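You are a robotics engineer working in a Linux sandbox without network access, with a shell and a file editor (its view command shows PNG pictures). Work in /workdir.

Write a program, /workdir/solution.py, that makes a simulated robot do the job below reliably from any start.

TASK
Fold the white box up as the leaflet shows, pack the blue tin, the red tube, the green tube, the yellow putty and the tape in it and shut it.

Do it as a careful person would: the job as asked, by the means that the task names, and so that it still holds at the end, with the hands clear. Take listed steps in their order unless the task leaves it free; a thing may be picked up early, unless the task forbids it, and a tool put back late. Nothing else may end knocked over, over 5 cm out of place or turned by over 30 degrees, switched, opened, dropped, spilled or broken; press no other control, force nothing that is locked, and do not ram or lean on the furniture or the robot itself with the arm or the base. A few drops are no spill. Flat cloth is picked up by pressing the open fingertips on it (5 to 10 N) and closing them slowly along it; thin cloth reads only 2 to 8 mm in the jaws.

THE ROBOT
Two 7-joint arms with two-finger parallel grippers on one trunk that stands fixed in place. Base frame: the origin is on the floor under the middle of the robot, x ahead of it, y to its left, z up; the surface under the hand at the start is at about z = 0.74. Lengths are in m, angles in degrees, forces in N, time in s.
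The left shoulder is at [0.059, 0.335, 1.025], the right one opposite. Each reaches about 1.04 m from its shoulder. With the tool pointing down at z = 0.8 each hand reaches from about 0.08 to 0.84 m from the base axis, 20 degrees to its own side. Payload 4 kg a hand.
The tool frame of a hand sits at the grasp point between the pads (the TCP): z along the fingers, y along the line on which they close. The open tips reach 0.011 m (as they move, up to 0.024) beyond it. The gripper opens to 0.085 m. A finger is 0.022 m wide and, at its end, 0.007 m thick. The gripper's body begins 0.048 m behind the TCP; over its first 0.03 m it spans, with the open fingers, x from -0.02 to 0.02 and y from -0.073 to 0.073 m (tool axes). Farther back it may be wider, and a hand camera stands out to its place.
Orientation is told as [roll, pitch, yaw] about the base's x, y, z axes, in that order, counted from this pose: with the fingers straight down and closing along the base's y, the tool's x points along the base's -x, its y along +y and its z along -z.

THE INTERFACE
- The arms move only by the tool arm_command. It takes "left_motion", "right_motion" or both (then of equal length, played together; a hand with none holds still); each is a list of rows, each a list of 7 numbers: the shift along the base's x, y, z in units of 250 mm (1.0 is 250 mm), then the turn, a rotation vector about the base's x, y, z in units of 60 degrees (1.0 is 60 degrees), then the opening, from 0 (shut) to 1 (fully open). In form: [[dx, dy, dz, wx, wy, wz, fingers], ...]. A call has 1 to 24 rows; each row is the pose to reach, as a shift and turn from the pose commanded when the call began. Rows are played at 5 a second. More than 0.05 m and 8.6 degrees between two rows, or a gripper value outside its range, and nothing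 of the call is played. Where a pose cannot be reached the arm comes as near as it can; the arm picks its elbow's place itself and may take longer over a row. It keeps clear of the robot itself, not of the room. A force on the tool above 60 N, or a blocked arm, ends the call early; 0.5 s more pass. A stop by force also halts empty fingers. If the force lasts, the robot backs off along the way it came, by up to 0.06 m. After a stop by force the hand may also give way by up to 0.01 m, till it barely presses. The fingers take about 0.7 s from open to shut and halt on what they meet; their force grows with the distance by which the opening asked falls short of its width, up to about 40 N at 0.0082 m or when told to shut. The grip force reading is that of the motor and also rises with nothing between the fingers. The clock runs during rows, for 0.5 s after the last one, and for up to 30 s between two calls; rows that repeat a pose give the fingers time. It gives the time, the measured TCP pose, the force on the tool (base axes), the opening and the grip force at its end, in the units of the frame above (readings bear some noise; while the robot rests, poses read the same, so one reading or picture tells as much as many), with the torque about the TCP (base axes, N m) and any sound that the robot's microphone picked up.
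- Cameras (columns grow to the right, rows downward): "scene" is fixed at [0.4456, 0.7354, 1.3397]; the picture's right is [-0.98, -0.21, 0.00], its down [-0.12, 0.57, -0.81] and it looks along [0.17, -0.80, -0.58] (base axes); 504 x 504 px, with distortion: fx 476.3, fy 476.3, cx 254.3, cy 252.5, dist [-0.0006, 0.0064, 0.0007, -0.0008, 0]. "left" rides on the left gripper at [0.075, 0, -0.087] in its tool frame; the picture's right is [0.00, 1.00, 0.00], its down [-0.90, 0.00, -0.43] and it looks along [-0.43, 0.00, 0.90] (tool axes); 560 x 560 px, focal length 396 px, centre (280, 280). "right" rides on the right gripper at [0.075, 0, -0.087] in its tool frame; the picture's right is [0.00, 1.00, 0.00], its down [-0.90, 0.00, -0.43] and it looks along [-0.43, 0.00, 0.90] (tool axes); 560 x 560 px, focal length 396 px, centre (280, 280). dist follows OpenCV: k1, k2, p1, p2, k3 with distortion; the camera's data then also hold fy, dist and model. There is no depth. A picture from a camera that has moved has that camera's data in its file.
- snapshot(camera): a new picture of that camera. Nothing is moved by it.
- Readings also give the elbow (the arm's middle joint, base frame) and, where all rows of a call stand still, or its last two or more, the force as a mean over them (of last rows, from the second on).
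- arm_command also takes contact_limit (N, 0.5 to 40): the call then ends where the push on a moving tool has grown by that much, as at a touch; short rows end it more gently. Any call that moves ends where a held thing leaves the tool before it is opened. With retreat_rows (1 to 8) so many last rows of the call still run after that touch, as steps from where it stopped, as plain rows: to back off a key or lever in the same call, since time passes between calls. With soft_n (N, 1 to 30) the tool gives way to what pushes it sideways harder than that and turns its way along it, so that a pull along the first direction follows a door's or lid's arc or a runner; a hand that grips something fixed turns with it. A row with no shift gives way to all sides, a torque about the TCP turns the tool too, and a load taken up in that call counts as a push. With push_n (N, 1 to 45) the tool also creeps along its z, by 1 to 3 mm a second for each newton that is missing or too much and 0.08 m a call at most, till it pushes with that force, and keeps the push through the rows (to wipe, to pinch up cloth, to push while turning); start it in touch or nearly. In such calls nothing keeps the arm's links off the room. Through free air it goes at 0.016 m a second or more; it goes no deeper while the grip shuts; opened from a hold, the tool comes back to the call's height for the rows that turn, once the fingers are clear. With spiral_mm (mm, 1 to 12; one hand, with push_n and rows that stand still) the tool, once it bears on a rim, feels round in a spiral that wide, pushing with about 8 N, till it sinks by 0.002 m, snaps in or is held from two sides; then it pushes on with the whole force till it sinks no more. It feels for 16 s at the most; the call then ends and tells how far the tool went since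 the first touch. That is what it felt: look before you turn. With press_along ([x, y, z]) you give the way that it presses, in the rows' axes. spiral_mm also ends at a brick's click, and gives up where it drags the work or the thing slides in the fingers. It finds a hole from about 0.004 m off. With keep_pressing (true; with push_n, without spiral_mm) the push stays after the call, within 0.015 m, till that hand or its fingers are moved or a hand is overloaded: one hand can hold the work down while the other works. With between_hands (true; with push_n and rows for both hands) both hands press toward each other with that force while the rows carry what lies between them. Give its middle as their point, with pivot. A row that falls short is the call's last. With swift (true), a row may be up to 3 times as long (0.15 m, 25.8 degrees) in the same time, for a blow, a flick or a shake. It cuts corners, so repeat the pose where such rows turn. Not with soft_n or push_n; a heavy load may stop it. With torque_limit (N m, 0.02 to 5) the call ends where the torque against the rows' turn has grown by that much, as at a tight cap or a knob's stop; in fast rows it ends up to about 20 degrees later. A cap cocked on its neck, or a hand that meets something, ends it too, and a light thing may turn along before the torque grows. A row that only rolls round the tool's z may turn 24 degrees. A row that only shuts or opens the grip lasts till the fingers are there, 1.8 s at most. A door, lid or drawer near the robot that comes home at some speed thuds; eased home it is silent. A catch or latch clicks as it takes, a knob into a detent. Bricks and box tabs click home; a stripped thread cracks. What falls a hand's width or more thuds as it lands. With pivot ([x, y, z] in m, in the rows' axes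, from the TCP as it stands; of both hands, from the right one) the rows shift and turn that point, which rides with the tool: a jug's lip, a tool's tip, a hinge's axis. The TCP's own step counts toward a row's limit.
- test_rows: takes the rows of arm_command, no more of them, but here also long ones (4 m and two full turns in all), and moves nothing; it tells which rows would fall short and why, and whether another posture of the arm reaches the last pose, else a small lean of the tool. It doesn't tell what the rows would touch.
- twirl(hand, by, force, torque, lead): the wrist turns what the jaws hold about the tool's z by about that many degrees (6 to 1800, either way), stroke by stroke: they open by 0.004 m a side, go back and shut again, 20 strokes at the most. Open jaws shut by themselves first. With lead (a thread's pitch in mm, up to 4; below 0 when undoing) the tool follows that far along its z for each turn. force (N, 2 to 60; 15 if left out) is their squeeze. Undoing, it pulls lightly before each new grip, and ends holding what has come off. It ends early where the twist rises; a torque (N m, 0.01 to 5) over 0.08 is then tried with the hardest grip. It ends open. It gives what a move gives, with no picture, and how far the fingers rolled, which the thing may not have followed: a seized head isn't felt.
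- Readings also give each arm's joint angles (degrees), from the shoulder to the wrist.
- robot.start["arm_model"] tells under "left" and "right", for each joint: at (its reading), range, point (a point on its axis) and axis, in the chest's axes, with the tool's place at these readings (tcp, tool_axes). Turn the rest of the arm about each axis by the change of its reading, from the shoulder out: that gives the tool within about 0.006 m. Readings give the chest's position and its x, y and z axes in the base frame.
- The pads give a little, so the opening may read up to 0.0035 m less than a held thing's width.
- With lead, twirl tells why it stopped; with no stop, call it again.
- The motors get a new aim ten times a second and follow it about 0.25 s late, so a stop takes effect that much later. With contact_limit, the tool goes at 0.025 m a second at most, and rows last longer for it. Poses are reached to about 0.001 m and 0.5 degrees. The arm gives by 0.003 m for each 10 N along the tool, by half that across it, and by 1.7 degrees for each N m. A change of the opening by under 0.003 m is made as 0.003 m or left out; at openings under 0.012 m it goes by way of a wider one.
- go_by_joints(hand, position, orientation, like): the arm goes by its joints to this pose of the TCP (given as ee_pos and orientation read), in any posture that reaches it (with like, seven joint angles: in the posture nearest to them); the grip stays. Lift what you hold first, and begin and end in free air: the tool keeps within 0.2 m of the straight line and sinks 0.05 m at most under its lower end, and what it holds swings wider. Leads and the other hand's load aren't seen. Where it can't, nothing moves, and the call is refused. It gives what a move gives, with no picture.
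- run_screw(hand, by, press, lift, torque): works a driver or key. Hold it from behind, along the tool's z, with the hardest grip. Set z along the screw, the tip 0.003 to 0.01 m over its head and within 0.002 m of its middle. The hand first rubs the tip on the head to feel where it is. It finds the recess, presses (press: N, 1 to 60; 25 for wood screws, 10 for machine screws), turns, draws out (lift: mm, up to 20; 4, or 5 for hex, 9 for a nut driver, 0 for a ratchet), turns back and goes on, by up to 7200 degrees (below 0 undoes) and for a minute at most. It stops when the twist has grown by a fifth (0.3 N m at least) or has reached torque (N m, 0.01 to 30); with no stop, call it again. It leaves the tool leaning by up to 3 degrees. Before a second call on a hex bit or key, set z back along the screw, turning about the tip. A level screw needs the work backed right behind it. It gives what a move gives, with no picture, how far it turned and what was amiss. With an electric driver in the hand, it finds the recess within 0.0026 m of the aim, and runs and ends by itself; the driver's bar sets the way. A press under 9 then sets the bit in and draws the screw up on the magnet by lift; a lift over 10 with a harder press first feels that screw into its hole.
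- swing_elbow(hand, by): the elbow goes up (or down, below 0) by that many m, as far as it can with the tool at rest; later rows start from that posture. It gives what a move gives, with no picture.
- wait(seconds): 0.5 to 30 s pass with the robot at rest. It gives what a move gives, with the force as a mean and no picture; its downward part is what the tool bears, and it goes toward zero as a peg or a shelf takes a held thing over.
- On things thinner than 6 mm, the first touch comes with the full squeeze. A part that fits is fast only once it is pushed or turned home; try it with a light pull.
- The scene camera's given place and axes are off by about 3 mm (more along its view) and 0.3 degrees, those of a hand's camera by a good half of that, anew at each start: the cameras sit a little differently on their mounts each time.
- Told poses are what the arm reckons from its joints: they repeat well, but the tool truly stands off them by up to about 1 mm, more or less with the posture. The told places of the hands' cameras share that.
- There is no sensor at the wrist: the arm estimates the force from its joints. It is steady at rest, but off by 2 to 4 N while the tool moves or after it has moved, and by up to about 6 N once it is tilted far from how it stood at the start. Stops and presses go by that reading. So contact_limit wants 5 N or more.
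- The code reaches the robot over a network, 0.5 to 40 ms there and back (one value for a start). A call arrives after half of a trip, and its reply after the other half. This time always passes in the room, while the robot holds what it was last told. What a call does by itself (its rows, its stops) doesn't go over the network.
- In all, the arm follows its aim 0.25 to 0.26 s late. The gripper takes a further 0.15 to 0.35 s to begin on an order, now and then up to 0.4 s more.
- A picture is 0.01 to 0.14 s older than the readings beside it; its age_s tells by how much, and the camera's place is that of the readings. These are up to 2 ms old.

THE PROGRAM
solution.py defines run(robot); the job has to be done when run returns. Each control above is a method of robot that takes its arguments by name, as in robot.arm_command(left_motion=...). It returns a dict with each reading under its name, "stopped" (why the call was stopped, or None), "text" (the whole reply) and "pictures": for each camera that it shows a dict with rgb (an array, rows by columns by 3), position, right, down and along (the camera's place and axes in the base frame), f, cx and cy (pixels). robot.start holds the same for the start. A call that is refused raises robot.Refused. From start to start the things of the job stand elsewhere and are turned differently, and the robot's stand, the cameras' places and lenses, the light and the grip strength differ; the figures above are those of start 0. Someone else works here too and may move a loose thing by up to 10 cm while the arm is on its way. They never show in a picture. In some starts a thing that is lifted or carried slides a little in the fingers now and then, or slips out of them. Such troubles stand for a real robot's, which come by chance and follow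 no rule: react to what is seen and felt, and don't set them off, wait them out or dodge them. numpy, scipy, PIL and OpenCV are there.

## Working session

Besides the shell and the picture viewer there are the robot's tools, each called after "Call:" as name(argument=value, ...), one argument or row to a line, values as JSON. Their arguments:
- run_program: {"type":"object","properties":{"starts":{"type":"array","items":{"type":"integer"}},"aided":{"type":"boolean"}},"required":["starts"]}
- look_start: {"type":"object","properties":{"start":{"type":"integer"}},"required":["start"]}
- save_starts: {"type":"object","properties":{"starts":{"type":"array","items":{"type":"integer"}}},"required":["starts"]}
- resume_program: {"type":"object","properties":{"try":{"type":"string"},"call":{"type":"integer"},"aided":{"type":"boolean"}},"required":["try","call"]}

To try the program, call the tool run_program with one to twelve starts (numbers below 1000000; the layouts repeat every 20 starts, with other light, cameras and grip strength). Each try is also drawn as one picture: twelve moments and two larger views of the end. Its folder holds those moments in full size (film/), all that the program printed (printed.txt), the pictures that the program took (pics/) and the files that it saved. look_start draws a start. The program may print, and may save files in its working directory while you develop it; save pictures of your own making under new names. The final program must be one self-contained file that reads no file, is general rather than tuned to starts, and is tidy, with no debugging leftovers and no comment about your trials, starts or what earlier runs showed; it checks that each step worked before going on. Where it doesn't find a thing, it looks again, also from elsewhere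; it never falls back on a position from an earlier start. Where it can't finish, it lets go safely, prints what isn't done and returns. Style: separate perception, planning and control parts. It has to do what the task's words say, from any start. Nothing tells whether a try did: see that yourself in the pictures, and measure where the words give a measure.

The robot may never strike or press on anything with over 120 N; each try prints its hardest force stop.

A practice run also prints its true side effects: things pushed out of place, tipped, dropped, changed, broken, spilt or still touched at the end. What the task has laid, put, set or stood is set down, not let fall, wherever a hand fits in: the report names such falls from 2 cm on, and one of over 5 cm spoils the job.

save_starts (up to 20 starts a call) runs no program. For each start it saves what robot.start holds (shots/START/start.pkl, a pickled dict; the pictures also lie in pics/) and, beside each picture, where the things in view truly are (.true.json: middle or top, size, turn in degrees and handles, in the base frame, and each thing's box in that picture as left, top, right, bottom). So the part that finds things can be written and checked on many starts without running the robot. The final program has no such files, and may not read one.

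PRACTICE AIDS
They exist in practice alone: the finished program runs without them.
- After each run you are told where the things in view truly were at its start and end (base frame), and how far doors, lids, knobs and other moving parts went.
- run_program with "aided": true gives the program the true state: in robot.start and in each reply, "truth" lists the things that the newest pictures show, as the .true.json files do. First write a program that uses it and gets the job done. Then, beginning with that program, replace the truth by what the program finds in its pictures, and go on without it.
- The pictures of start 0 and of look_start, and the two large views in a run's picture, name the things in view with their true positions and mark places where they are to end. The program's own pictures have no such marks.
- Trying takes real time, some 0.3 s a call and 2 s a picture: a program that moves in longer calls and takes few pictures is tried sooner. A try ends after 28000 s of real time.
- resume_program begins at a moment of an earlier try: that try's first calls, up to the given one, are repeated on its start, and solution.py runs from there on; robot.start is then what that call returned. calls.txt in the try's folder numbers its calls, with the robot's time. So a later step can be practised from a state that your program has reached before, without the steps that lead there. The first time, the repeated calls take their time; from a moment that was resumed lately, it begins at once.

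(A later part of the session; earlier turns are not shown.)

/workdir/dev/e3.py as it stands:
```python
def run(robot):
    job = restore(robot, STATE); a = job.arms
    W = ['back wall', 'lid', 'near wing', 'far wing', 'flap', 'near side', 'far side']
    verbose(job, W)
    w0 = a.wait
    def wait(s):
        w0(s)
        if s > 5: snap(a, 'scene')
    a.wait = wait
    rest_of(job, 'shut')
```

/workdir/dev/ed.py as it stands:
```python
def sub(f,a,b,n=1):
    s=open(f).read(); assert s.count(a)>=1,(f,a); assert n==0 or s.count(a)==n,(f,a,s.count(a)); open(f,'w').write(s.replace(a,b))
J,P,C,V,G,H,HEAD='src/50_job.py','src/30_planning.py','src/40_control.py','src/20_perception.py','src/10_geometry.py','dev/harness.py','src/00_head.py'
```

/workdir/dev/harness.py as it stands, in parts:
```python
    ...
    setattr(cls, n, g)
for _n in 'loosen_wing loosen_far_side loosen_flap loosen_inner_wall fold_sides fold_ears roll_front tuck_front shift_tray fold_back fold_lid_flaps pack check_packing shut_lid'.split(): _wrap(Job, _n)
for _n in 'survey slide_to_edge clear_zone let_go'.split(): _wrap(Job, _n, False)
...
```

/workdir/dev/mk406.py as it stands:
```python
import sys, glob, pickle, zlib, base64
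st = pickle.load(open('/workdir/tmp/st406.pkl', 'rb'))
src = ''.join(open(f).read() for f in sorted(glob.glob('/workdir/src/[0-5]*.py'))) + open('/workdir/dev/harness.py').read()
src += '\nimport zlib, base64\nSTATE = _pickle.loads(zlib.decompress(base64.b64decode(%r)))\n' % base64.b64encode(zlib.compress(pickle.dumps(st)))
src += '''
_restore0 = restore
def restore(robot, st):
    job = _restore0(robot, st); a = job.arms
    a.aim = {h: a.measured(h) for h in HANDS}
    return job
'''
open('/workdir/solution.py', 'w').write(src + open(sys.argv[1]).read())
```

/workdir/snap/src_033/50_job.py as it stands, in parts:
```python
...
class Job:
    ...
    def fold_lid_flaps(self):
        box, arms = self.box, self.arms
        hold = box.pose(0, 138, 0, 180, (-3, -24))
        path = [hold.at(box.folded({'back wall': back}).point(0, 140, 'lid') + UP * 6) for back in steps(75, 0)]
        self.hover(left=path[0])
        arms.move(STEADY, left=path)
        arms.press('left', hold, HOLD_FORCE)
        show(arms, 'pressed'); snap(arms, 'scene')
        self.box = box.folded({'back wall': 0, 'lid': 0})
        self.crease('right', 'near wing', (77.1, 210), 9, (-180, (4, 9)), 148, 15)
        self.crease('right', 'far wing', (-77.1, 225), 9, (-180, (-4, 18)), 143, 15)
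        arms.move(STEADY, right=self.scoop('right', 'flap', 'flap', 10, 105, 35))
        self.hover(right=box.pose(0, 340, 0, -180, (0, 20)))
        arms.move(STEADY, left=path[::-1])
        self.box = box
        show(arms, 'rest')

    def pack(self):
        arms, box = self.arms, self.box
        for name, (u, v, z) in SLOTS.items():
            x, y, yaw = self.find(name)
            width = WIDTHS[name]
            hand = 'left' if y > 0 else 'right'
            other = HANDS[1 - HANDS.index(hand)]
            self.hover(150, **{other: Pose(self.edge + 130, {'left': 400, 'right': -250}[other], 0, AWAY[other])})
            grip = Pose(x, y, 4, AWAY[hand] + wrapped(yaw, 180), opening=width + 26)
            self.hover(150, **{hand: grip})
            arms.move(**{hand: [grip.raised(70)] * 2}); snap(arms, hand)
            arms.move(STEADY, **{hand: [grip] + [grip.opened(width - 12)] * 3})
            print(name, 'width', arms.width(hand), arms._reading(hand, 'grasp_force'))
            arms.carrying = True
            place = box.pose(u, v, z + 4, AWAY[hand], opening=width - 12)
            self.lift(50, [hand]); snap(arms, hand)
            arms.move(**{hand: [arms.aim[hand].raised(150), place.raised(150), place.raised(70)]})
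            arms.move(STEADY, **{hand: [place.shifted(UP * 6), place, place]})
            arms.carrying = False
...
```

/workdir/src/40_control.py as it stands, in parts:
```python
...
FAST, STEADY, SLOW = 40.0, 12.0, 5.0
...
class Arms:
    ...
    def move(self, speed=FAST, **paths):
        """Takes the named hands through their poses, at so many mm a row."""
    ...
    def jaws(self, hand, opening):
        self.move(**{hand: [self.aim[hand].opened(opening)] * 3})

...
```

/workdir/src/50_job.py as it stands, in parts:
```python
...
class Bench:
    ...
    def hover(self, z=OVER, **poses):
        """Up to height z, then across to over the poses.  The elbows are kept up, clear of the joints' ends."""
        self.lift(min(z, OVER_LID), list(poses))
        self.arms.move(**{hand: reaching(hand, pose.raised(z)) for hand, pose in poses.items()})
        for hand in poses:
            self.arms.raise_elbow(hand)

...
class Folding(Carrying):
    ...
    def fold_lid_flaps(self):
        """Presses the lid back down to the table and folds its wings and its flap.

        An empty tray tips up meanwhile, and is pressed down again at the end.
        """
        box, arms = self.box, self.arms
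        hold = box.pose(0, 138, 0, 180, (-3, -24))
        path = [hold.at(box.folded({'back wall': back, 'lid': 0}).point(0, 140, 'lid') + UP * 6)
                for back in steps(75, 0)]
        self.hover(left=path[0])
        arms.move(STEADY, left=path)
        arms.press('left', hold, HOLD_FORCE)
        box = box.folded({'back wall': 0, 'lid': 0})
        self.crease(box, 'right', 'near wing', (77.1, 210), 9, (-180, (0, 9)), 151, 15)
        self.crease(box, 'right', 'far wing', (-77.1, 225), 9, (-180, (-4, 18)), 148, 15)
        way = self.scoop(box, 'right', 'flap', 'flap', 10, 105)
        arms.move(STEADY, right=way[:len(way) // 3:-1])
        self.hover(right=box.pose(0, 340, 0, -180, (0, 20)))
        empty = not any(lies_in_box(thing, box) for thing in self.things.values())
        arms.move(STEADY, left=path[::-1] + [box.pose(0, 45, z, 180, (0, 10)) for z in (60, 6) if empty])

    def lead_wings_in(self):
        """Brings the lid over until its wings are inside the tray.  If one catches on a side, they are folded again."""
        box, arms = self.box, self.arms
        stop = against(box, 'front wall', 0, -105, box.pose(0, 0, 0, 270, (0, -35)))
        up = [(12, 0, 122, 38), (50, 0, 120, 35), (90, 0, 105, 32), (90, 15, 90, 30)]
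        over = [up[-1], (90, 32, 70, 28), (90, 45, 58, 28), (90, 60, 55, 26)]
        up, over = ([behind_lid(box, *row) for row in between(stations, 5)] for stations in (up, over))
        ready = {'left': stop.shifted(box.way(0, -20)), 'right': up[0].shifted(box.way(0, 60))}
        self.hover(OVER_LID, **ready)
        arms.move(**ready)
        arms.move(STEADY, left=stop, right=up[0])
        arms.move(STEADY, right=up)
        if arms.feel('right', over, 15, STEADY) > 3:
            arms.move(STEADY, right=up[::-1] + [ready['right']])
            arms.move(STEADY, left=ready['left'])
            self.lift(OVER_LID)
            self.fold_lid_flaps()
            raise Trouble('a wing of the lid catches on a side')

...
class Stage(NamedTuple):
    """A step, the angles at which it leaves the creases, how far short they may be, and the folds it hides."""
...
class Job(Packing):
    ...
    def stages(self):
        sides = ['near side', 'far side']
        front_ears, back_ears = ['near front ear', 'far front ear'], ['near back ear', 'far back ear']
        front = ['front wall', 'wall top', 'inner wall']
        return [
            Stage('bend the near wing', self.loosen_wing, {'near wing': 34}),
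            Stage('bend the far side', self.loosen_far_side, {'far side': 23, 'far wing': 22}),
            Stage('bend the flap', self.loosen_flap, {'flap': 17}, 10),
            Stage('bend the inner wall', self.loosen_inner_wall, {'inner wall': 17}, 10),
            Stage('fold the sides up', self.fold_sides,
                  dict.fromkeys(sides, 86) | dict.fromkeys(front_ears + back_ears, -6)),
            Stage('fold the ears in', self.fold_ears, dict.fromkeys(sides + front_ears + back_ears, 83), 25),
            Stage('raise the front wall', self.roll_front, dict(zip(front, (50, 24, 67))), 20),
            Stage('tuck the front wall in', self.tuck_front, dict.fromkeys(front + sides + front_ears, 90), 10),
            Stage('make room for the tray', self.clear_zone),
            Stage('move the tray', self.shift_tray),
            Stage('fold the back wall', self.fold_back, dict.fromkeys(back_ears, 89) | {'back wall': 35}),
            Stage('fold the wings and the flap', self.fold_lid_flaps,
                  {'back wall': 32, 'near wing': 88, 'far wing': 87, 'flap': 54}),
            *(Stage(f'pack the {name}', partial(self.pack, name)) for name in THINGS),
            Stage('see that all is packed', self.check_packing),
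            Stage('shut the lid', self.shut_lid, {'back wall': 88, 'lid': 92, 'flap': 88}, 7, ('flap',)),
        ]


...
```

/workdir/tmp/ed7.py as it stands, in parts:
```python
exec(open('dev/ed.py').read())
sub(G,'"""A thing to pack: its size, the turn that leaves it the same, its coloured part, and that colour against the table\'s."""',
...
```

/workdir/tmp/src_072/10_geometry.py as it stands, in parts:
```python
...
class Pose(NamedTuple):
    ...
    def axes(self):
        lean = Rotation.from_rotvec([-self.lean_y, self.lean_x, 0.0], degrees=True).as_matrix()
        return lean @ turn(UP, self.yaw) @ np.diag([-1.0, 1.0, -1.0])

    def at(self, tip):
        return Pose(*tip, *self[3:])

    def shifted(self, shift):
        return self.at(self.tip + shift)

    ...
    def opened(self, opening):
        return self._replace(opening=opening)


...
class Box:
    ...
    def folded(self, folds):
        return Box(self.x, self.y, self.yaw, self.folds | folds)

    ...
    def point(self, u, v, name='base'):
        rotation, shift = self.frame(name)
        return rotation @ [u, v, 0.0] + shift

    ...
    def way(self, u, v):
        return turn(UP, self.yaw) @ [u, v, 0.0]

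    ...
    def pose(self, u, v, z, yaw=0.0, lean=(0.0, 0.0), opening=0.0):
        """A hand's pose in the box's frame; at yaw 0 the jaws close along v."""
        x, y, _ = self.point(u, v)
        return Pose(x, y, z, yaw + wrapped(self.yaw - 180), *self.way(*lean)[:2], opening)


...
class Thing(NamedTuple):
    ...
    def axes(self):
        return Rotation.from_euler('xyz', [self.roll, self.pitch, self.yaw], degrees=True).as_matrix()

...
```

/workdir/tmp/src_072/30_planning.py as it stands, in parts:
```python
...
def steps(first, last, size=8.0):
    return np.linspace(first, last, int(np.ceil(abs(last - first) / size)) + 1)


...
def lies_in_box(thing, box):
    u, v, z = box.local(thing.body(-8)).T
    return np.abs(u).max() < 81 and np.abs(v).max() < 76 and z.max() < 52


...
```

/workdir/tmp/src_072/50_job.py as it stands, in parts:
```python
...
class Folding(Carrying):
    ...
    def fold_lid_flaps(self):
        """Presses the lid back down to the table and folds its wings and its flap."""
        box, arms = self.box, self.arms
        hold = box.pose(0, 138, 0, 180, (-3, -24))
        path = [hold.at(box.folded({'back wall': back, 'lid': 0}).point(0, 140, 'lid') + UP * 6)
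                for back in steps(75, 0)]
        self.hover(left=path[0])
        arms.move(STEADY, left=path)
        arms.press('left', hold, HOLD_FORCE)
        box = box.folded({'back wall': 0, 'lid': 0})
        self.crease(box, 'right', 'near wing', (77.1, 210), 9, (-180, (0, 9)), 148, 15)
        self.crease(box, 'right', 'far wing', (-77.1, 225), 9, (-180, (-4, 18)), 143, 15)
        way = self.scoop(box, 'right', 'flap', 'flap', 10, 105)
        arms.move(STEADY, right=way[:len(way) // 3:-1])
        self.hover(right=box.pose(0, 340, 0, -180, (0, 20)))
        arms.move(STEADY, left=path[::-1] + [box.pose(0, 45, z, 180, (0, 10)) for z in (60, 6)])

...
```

Call:
resume_program(
  try="076_start406",
  call=569,
  aided=true,
)

```text
start 406: the program ran to its end; ended at 1457 s after 169 calls; force stops 0; side effects: none; picture: runs/081_start406/film.png
truly, at the start (base frame, m): white box middle [0.415, 0.098, 0.741], turned -170.0 degrees; blue tin middle [0.665, 0.039, 0.749], turned -12.0 degrees; white box inside top [0.415, 0.097, 0.742], turned -170.0 degrees; red tube middle [0.377, 0.305, 0.748], turned -10.0 degrees; green tube middle [0.412, -0.294, 0.748], turned 7.0 degrees; yellow putty middle [0.747, -0.279, 0.748], turned -171.0 degrees; tape middle [0.633, -0.128, 0.749], turned -149.0 degrees; white box left front ear middle [0.501, 0.217, 0.741], turned to -0.0 degrees (shut 90.0, open 0.0); white box left side middle [0.519, 0.117, 0.741], turned to -0.0 degrees (shut 90.0, open 0.0); white box lid flap middle [0.465, -0.184, 0.741], turned to 0.0 degrees (shut 90.0, open 0.0); white box front wall middle [0.398, 0.197, 0.741], turned to -0.0 degrees (shut 90.0, open 0.0); white box wall top middle [0.393, 0.223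, 0.741], turned to -0.0 degrees (shut 90.0, open 0.0); white box inner wall middle [0.388, 0.25, 0.741], turned to -0.0 degrees (shut 90.0, open 0.0); easel upright middle [0.477, -0.415, 0.748], turned -90.0 degrees; white box lid middle [0.449, -0.094, 0.741], turned to 0.0 degrees (shut 90.0, open 0.0); white box left back ear middle [0.536, 0.019, 0.741], turned to 0.0 degrees (shut 90.0, open 0.0)
truly, at the end (base frame, m): white box middle [0.412, 0.076, 0.741], turned -180.0 degrees; blue tin middle [0.395, 0.109, 0.751], turned -1.0 degrees; white box inside top [0.412, 0.075, 0.742], turned -180.0 degrees; red tube middle [0.392, 0.055, 0.75], turned 0.0 degrees; green tube middle [0.392, 0.018, 0.75], turned -3.0 degrees; yellow putty middle [0.462, 0.036, 0.751], turned -180.0 degrees; tape middle [0.459, 0.095, 0.751], turned -178.0 degrees; white box wall top middle [0.412, 0.149, 0.79], turned to 85.1 degrees (shut 90.0, open 0.0); white box inner wall middle [0.412, 0.146, 0.766], turned to 94.0 degrees (shut 90.0, open 0.0); white box front wall middle [0.412, 0.152, 0.766], turned to 89.4 degrees (shut 90.0, open 0.0); white box left back ear middle [0.467, 0.004, 0.765], turned to 90.5 degrees (shut 90.0, open 0.0); white box right front ear middle [0.36, 0.149, 0.766], turned to 89.6 degrees (shut 90.0, open 0.0); white box left front ear middle [0.464, 0.149, 0.765], turned to 89.6 degrees (shut 90.0, open 0.0); white box right back ear middle [0.357, 0.003, 0.766], turned to 89.3 degrees (shut 90.0, open 0.0); white box left lid wing middle [0.49, -0.12, 0.77], turned to 90.8 degrees (shut 90.0, open 0.0); white box left side middle [0.493, 0.076, 0.766], turned to 90.3 degrees (shut 90.0, open 0.0)
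truly, parts that move: white box left front ear turns from 90 (shut) to 0 (open) degrees: -0 at the start, -0 to 90.9 on the way, 89.6 at the end; white box left side turns from 90 (shut) to 0 (open) degrees: -0 at the start, -0 to 91.1 on the way, 90.3 at the end; white box lid flap turns from 90 (shut) to 0 (open) degrees: 0 at the start, 0 to 103.9 on the way, 58.1 at the end; white box front wall turns from 90 (shut) to 0 (open) degrees: -0 at the start, -0 to 90.6 on the way, 89.4 at the end; white box wall top turns from 90 (shut) to 0 (open) degrees: -0 at the start, -0 to 87 on the way, 85.1 at the end; white box inner wall turns from 90 (shut) to 0 (open) degrees: -0 at the start, -0 to 94 on the way, 94 at the end; white box lid turns from 90 (shut) to 0 (open) degrees: 0 at the start, -0.7 to 60.9 on the way, 5.6 at the end; white box left back ear turns from 90 (shut) to 0 (open) degrees: 0 at the start, 0 to 90.6 on the way, 90.5 at the end
```

```bash
cd /workdir && cut -c1-220 runs/081_start406/log.txt | sed 's/ box / /; s/ w[0-9.]* g[0-9]*//g; s/NS=89 //' | head -62; grep -n "TROUBLE\|STOPPED\|look true\|!!\|MISHAP" runs/081_start406/log.txt | cut -c1-250
```

```text
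== shut_lid call 0
    L[ 0.1 -107.2 169.9] F[-2 -2 0] R[ -3.6 308.1 169.6] F[-2 2 2] BACK=0 LID=-1 FLAP=54 NW=89 FS=91 FW=86 409.1 82.6 179.4/0
    L[ 1.1 -107.4 29.2] F[-0 -1 2] R[ -3.2 308.5 3.6] F[-3 1 2] BACK=0 LID=-1 FLAP=54 NW=89 FS=91 FW=86 409.1 82.6 179.4/0
    L[ 0.2 -87.5 30 ] F[-1 0 -1] R[ -2.6 247.8 4.1] F[-3 2 1] BACK=0 LID=-1 FLAP=54 NW=89 FS=91 FW=86 409.1 82.6 179.4/0
    L[ -0.3 -86.7 30 ] F[-1 0 -1] R[ -0.6 56.6 137.2] F[-3 2 2] BACK=0 LID=15 FLAP=54 NW=89 FS=91 FW=86 409.4 83.6 179.8/0
    L[ 0 -87 30] F[-2 -0 -1] R[ -3 308.5 2.8] F[-3 2 2] BACK=90 LID=16 FLAP=54 NW=89 FS=91 FW=86 409.3 83.3 179.5/0
    L[ 0.7 -107.5 29.6] F[-0 1 0] R[ -2.9 308.4 2.8] F[-3 1 1] BACK=90 LID=16 FLAP=54 NW=89 FS=91 FW=86 409.3 83.3 179.5/0
    L[ 0.6 -107.1 75 ] F[-2 0 0] R[ -3.1 308.1 73.7] F[-1 1 1] BACK=90 LID=16 FLAP=54 NW=89 FS=91 FW=86 409.3 83.3 179.5/0
    L[ 0.9 -107.5 169.9] F[-1 0 0] R[ -2.8 308 169.3] F[-4 0 1] BACK=90 LID=16 FLAP=54 NW=89 FS=91 FW=86 409.3 83.3 179.5/0
== fold_lid_flaps call 14
    L[-1.1 92 75.2] F[-1 1 0] R[ -2.3 308.7 168.7] F[-4 2 1] BACK=44 LID=16 FLAP=54 NW=89 FS=91 FW=86 409.4 83.8 179.6/0
    L[ -1.2 138.3 6.8] F[-0 0 1] R[ -2.6 308.4 168.7] F[-4 2 0] BACK=0 LID=12 FLAP=54 NW=89 FS=91 FW=86 409.4 83.7 179.5/0
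    L[ -1.1 136.7 8 ] F[ 1 -1 0] R[ -2.5 308.4 168.7] F[-4 1 1] BACK=2 LID=12 FLAP=54 NW=89 FS=91 FW=86 409.4 83.8 179.5/0
    L[ -1.3 137.5 2.7] F[ 2 -1 16] R[ -2.3 308.4 168.8] F[-4 2 1] BACK=-0 LID=0 FLAP=54 NW=89 FS=91 FW=86 409.4 83.7 179.5/0
    L[ -1.3 137.6 2.5] F[ 4 -3 22] R[ -2.4 308.4 168.9] F[-4 2 1] BACK=-0 LID=0 FLAP=54 NW=89 FS=91 FW=86 409.7 83.8 179.4/0
    L[ -1.3 137.6 2.4] F[ 4 -3 22] R[118.7 217.3 74 ] F[-2 1 1] BACK=-0 LID=0 FLAP=54 NW=89 FS=91 FW=86 409.8 83.8 179.4/0
    L[ -1.2 137.7 2.4] F[ 3 -2 22] R[ 59.7 210.3 16.5] F[-1 1 4] BACK=-0 LID=0 FLAP=54 NW=154 FS=91 FW=86 409.7 83.8 179.5/0
    L[ -1.2 137.6 2.4] F[ 3 -2 21] R[100.9 209.8 28.4] F[-2 0 1] BACK=-0 LID=0 FLAP=54 NW=92 FS=91 FW=86 409.9 83.4 179.6/0
    L[ -1.2 137.6 2.5] F[ 3 -2 21] R[100.5 209.6 74.8] F[-1 2 1] BACK=-0 LID=0 FLAP=54 NW=92 FS=91 FW=86 409.9 83.4 179.6/0
    L[ -1.3 137.8 2.7] F[ 3 -2 22] R[-124.1 237.8 73 ] F[-3 2 1] BACK=-0 LID=0 FLAP=54 NW=92 FS=91 FW=86 409.9 83.4 179.6/0
    L[ -1.4 137.9 2.7] F[ 3 -2 21] R[-62.5 223.7 18.7] F[-4 1 3] BACK=-0 LID=0 FLAP=54 NW=92 FS=91 FW=149 409.9 83.4 179.6/0
    L[ -1.5 138 2.7] F[ 3 -1 21] R[-102.7 223.5 28.8] F[-2 1 1] BACK=-0 LID=0 FLAP=54 NW=92 FS=91 FW=89 409.9 83.4 179.6/0
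    L[ -1.4 138 2.7] F[ 3 -1 21] R[-102.7 222.9 74.5] F[-3 2 0] BACK=-0 LID=0 FLAP=54 NW=92 FS=91 FW=89 410.0 83.4 179.6/0
    L[ -1.6 138.1 2.7] F[ 3 -2 21] R[ -1.6 298.1 73.9] F[-3 3 3] BACK=-0 LID=0 FLAP=54 NW=92 FS=91 FW=89 410.0 83.4 179.6/0
   ~~ descent r [ -2. 298.  14.] 4.4 from flap
    L[ -1.6 138.2 2.7] F[ 3 -2 21] R[ -1.2 239.9 39.6] F[-3 4 2] BACK=-0 LID=0 FLAP=103 NW=92 FS=91 FW=89 410.0 83.4 179.6/0
    L[ -1.7 138.2 2.7] F[ 3 -2 22] R[ -1.5 270.9 27 ] F[-3 1 2] BACK=-0 LID=0 FLAP=56 NW=92 FS=91 FW=89 410.0 83.4 179.6/0
    L[ -1.7 138.2 2.7] F[ 3 -2 21] R[ -0.8 271.7 73.4] F[-3 1 0] BACK=-0 LID=0 FLAP=56 NW=92 FS=91 FW=89 410.0 83.4 179.6/0
    L[ -1.7 138.2 2.7] F[ 2 -2 21] R[ -1.7 339.1 74.3] F[-2 1 2] BACK=-0 LID=0 FLAP=56 NW=92 FS=91 FW=89 410.0 83.4 179.6/0
    L[-0.7 90.7 68.9] F[-1 2 0] R[ -1.9 339.2 74.2] F[-2 1 2] BACK=1 LID=4 FLAP=56 NW=92 FS=91 FW=89 410.0 83.3 179.6/0
  TROUBLE in shut_lid : a wing of the lid catches on a side call 44 {'left': array([410. ,  -7.4,  68.8, 180. ,   3. ,  24. ,   0. ]), 'right': array([ 410., -255.,   75., -180.,   -0.,  -20.,    0.])}
    L[-0.4 90.5 68.7] F[-2 2 1] R[ -1.9 339.1 74.3] F[-2 1 2] BACK=1 LID=4 FLAP=56 NW=92 FS=91 FW=89 410.0 83.3 179.6/0
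    L[ 0 90.6 75.5] F[ 1 3 -2] R[ -1.9 339.1 74.3] F[-2 1 2] BACK=1 LID=4 FLAP=56 NW=92 FS=91 FW=89 410.0 83.3 179.6/0
    L[ 0.1 90.9 260.2] F[-2 -1 -1] R[ -1.9 339.1 74.3] F[-3 1 2] BACK=1 LID=4 FLAP=56 NW=92 FS=91 FW=89 410.0 83.3 179.6/0
    L[ -0.1 90.7 259.4] F[-2 -1 0] R[ -0.7 339.5 259.4] F[-4 2 1] BACK=1 LID=4 FLAP=56 NW=92 FS=91 FW=89 410.0 83.3 179.6/0
    L[ 1.2 -96.3 259.8] F[-0 -1 0] R[-25.2 93 259.6] F[-2 2 1] BACK=1 LID=4 FLAP=56 NW=92 FS=91 FW=89 410.2 83.1 179.6/0
  SHORT {'BACK': 8, 'LID': 0, 'FLAP': 74}
  look true 112 83 179.6/0 err [ 0.6 -2.8 -0.3] BACK=1(8) LID~4 FLAP~56(74) FFE=0(90) t=1188
== shut_lid call 57
    L[ -1.2 -102.6 170.3] F[-1 2 -1] R[ 1.6 311.9 170.1] F[-3 2 1] BACK=1 LID=4 FLAP=56 NW=92 FS=91 FW=89 410.2 83.1 179.6/0
    L[ -0 -102.6 30.4] F[ 1 1 -0] R[ 1.5 312 4.1] F[-3 2 3] BACK=1 LID=4 FLAP=56 NW=92 FS=91 FW=89 410.2 83.2 179.6/0
    L[ -2.1 -85.7 30.5] F[ -2 -18 3] R[ 0.2 270.7 3.1] F[-2 22 3] BACK=1 LID=4 FLAP=102 NW=92 FS=91 FW=89 412.3 90.4 179.6/0
    L[ -1.5 -85.9 30.1] F[-1 1 1] R[ -0.6 56.9 137.4] F[-3 3 2] BACK=1 LID=60 FLAP=58 NW=92 FS=91 FW=89 410.0 80.2 179.9/0
    L[ -1.2 -86.9 30 ] F[-1 1 0] R[ 1.5 310 4.5] F[-2 1 1] BACK=60 LID=29 FLAP=58 NW=92 FS=90 FW=88 410.2 80.6 179.6/0
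    L[ -1.3 -104.4 30.4] F[-2 0 -2] R[ 1.7 309.7 4.6] F[-2 2 0] BACK=60 LID=29 FLAP=58 NW=92 FS=90 FW=88 410.2 80.6 179.6/0
    L[ -1.2 -104.3 74.6] F[ 1 -0 -2] R[ 1.9 310.2 75.4] F[-2 2 1] BACK=60 LID=29 FLAP=58 NW=92 FS=90 FW=88 410.1 80.7 179.5/0
    L[ -1.3 -104.4 169.7] F[-1 0 0] R[ 1.6 309.7 170.3] F[-3 2 0] BACK=60 LID=29 FLAP=58 NW=92 FS=90 FW=88 410.1 80.7 179.5/0
== fold_lid_flaps call 70
    L[-0.6 93.9 74.8] F[-3 -0 -1] R[ 2.1 310.2 170.5] F[-3 2 2] BACK=14 LID=29 FLAP=58 NW=92 FS=90 FW=88 410.3 81.1 179.6/0
    L[ 0.5 141.7 7.5] F[-2 0 2] R[ 2.3 310.2 170.5] F[-3 2 3] BACK=-0 LID=13 FLAP=58 NW=92 FS=90 FW=88 410.3 81.1 179.6/0
    L[ 0.4 139.3 7.8] F[-0 0 -0] R[ 2.3 310.2 170.5] F[-3 2 3] BACK=0 LID=16 FLAP=58 NW=92 FS=90 FW=88 410.3 81.1 179.6/0
    L[ -0.1 140.3 2.8] F[ 3 -1 14] R[ 2.6 310 170.6] F[-3 2 3] BACK=-0 LID=0 FLAP=58 NW=92 FS=90 FW=88 410.3 81.0 179.6/0
    L[ -0 140.4 2.7] F[ 4 -3 20] R[ 3 310 170.7] F[-3 2 3] BACK=-0 LID=0 FLAP=58 NW=92 FS=90 FW=88 410.1 81.1 179.7/0
    L[ -0.1 140.4 2.7] F[ 4 -2 19] R[121.3 216.4 75.4] F[-2 2 1] BACK=-0 LID=0 FLAP=58 NW=92 FS=90 FW=88 410.1 81.1 179.7/0
    L[ -0.1 140.3 2.6] F[ 4 -3 20] R[ 62.6 210.2 18.3] F[-1 1 3] BACK=-0 LID=0 FLAP=58 NW=149 FS=90 FW=88 410.4 80.9 179.7/0
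    L[ -0.3 140.5 2.6] F[ 3 -2 20] R[103.7 209.8 30.4] F[-4 3 1] BACK=-0 LID=0 FLAP=58 NW=92 FS=90 FW=88 410.5 80.8 179.7/0
    L[ -0.2 140.5 2.6] F[ 3 -2 20] R[104.3 210.3 75.8] F[-2 1 0] BACK=-0 LID=0 FLAP=58 NW=92 FS=90 FW=88 410.6 80.8 179.7/0
    L[ -0.3 140.5 2.6] F[ 3 -3 20] R[-121.2 240.4 75.5] F[-2 1 1] BACK=-0 LID=0 FLAP=58 NW=92 FS=90 FW=88 410.6 80.8 179.7/0
    L[ -0.3 140.8 2.7] F[ 3 -2 20] R[-59.2 225.9 19.6] F[-3 2 3] BACK=-0 LID=0 FLAP=58 NW=92 FS=90 FW=150 410.6 80.8 179.7/0
    L[ -0.3 140.6 2.7] F[ 3 -2 20] R[-98.7 225.8 30.6] F[-2 1 1] BACK=-0 LID=0 FLAP=58 NW=92 FS=90 FW=90 410.9 80.4 179.7/0
    L[ -0.3 140.6 2.7] F[ 3 -2 20] R[-98.6 225.8 75.8] F[-2 2 2] BACK=-0 LID=0 FLAP=58 NW=92 FS=90 FW=90 410.9 80.4 179.7/0
    L[ -0.3 140.6 2.7] F[ 2 -2 20] R[ 3.1 300 75.8] F[-4 2 0] BACK=-0 LID=0 FLAP=58 NW=92 FS=90 FW=90 410.9 80.4 179.7/0
31:  TROUBLE in shut_lid : a wing of the lid catches on a side call 44 {'left': array([410. ,  -7.4,  68.8, 180. ,   3. ,  24. ,   0. ]), 'right': array([ 410., -255.,   75., -180.,   -0.,  -20.,    0.])}
38:  look true 112 83 179.6/0 err [ 0.6 -2.8 -0.3] BACK=1(8) LID~4 FLAP~56(74) FFE=0(90) t=1188
69:  TROUBLE in shut_lid : a wing of the lid catches on a side call 100 {'left': array([409.7, -12. ,  68.8, 179.3,   3.3,  24. ,   0. ]), 'right': array([ 406.6, -259.6,   75. , -180.7,   -0.2,  -20. ,    0. ])}
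76:  look true 112 80 179.9/0 err [-0.3 -2.2 -0.4] BACK=1(8) LID~6(0) FLAP~58(74) t=1322
107:  TROUBLE in shut_lid : a wing of the lid catches on a side call 156 {'left': array([409.8, -14.3,  68.8, 179.5,   3.2,  24. ,   0. ]), 'right': array([ 407.6, -261.9,   75. , -180.5,   -0.2,  -20. ,    0. ])}
114:  look true 114 76 180.1/0 err [-0.6 -2.5 -0.2] BACK~1(8) LID~6(0) FLAP~58(74) t=1456
115:STOPPED shut the lid a wing of the lid catches on a side
```

```bash
cd /workdir && python3 - <<'E'
exec(open('dev/ed.py').read())
sub(J,'''        """Presses the lid back down to the table and folds its wings and its flap.

        An empty tray tips up meanwhile, and is pressed down again at the end.
        """
''','''        """Presses the lid back down to the table and folds its wings and its flap."""
''')
sub(J,'''        empty = not any(lies_in_box(thing, box) for thing in self.things.values())
        arms.move(STEADY, left=path[::-1] + [box.pose(0, 45, z, 180, (0, 10)) for z in (60, 6) if empty])
''','''        arms.move(STEADY, left=path[::-1])

    def fold_lid(self):
        """The empty tray tips up while the lid is held down, so it is pressed back."""
        self.fold_lid_flaps()
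        self.arms.move(STEADY, left=[self.box.pose(0, 45, z, 180, (0, 10)) for z in (60, 6)])

    def refold_lid(self):
        """The packed tray stays down while the lid is held, so the back wall is bent up again, by the flap."""
        self.fold_lid_flaps()
        box, arms = self.box.folded({'lid': 0, 'flap': 56}), self.arms
        path = [box.pose(0, 0, 0, -180, (0, 34 - back)).at(box.folded({'back wall': back}).point(0, 288, 'flap'))
                for back in steps(0, 65)]
        start = path[0].opened(40)
        self.hover(left=box.pose(0, -100, 0, 180, (0, -24)), right=start.shifted(box.way(0, 40)))
        arms.move(STEADY, right=[start] + path[:1] * 4)
        arms.move(STEADY, right=path)
        arms.wait(3)
        arms.move(STEADY, right=path[:len(path) // 3:-1])
        arms.jaws('right', 40)
        arms.move(STEADY, right=arms.aim['right'].shifted(arms.aim['right'].axes[:, 2] * -40))
''')
sub(J,'''            self.fold_lid_flaps()
            raise Trouble''','''            self.refold_lid()
            raise Trouble''')
sub(J,"Stage('fold the wings and the flap', self.fold_lid_flaps,","Stage('fold the wings and the flap', self.fold_lid,")
sub(H,"fold_back fold_lid_flaps pack","fold_back fold_lid refold_lid pack")
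E
awk 'length>120' src/*.py; grep -n "def steps" -A5 src/*.py; python3 dev/mk406.py dev/e3.py
```

```text
src/30_planning.py:147:def steps(first, last, size=8.0):
src/30_planning.py-148-    return np.linspace(first, last, int(np.ceil(abs(last - first) / size)) + 1)
src/30_planning.py-149-
src/30_planning.py-150-
src/30_planning.py-151-# ---- reach
src/30_planning.py-152-
```

Call:
resume_program(
  try="076_start406",
  call=569,
  aided=true,
)

```text
start 406: the program ran to its end; ended at 1315 s after 123 calls; force stops 0; side effects: none; picture: runs/082_start406/film.png
truly, at the start (base frame, m): white box middle [0.415, 0.098, 0.741], turned -170.0 degrees; blue tin middle [0.665, 0.039, 0.749], turned -12.0 degrees; white box inside top [0.415, 0.097, 0.742], turned -170.0 degrees; red tube middle [0.377, 0.305, 0.748], turned -10.0 degrees; green tube middle [0.412, -0.294, 0.748], turned 7.0 degrees; yellow putty middle [0.747, -0.279, 0.748], turned -171.0 degrees; tape middle [0.633, -0.128, 0.749], turned -149.0 degrees; white box left front ear middle [0.501, 0.217, 0.741], turned to -0.0 degrees (shut 90.0, open 0.0); white box left side middle [0.519, 0.117, 0.741], turned to -0.0 degrees (shut 90.0, open 0.0); white box lid flap middle [0.465, -0.184, 0.741], turned to 0.0 degrees (shut 90.0, open 0.0); white box front wall middle [0.398, 0.197, 0.741], turned to -0.0 degrees (shut 90.0, open 0.0); white box wall top middle [0.393, 0.223, 0.741], turned to -0.0 degrees (shut 90.0, open 0.0); white box inner wall middle [0.388, 0.25, 0.741], turned to -0.0 degrees (shut 90.0, open 0.0); easel upright middle [0.477, -0.415, 0.748], turned -90.0 degrees; white box lid middle [0.449, -0.094, 0.741], turned to 0.0 degrees (shut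 90.0, open 0.0); white box left back ear middle [0.536, 0.019, 0.741], turned to 0.0 degrees (shut 90.0, open 0.0)
truly, at the end (base frame, m): white box middle [0.41, 0.076, 0.741], turned 180.0 degrees; white box inside top [0.41, 0.075, 0.742], turned 180.0 degrees; white box wall top middle [0.41, 0.15, 0.79], turned to 85.2 degrees (shut 90.0, open 0.0); white box lid middle [0.41, 0.07, 0.789], turned to 93.0 degrees (shut 90.0, open 0.0); white box lid flap middle [0.41, 0.142, 0.769], turned to 86.8 degrees (shut 90.0, open 0.0); white box inner wall middle [0.41, 0.146, 0.766], turned to 93.9 degrees (shut 90.0, open 0.0); white box front wall middle [0.41, 0.152, 0.766], turned to 89.4 degrees (shut 90.0, open 0.0); white box back wall middle [0.41, 0.0, 0.766], turned to 87.5 degrees (shut 90.0, open 0.0); white box left front ear middle [0.462, 0.149, 0.765], turned to 89.6 degrees (shut 90.0, open 0.0); white box left lid wing middle [0.488, 0.073, 0.77], turned to 89.0 degrees (shut 90.0, open 0.0); white box right lid wing middle [0.333, 0.073, 0.77], turned to 89.9 degrees (shut 90.0, open 0.0); white box left side middle [0.491, 0.076, 0.766], turned to 90.8 degrees (shut 90.0, open 0.0); white box right side middle [0.328, 0.077, 0.766], turned to 89.2 degrees (shut 90.0, open 0.0)
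truly, parts that move: white box left front ear turns from 90 (shut) to 0 (open) degrees: -0 at the start, -0 to 89.6 on the way, 89.6 at the end; white box left side turns from 90 (shut) to 0 (open) degrees: -0 at the start, -0 to 91.1 on the way, 90.8 at the end; white box lid flap turns from 90 (shut) to 0 (open) degrees: 0 at the start, 0 to 105.4 on the way, 86.8 at the end; white box front wall turns from 90 (shut) to 0 (open) degrees: -0 at the start, -0 to 90.5 on the way, 89.4 at the end; white box wall top turns from 90 (shut) to 0 (open) degrees: -0 at the start, -0 to 87 on the way, 85.2 at the end; white box inner wall turns from 90 (shut) to 0 (open) degrees: -0 at the start, -0 to 93.9 on the way, 93.9 at the end; white box lid turns from 90 (shut) to 0 (open) degrees: 0 at the start, -0.7 to 93 on the way, 93 at the end; white box left back ear turns from 90 (shut) to 0 (open) degrees: 0 at the start, 0 to 90.6 on the way, 89.5 at the end
```

```bash
cd /workdir && grep "~~\|TROUBLE\|!!" runs/082_start406/log.txt | head -40; ls src; wc -l src/*.py; ls runs | tail -20
```

```text
   ~~ descent r [ -0. 297.  14.] 4.9 from flap
  TROUBLE in shut_lid : a wing of the lid catches on a side call 55 {'left': array([410., 185.,  75., 180.,   0.,  24.,   0.]), 'right': array([ 410. , -163.3,  154.1, -180. ,   -0. ,   -5.1,   40. ])}
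00_head.py
10_geometry.py
20_perception.py
30_planning.py
40_control.py
50_job.py
   15 src/00_head.py
  274 src/10_geometry.py
  386 src/20_perception.py
  475 src/30_planning.py
  166 src/40_control.py
  671 src/50_job.py
 1987 total
075_start353
075_start358
076_start401
076_start404
076_start406
076_start407
076_start409
076_start411
076_start412
076_start413
076_start415
076_start418
076_start420
076_start426
077_start406
078_start344
079_start344
080_start406
081_start406
082_start406
```

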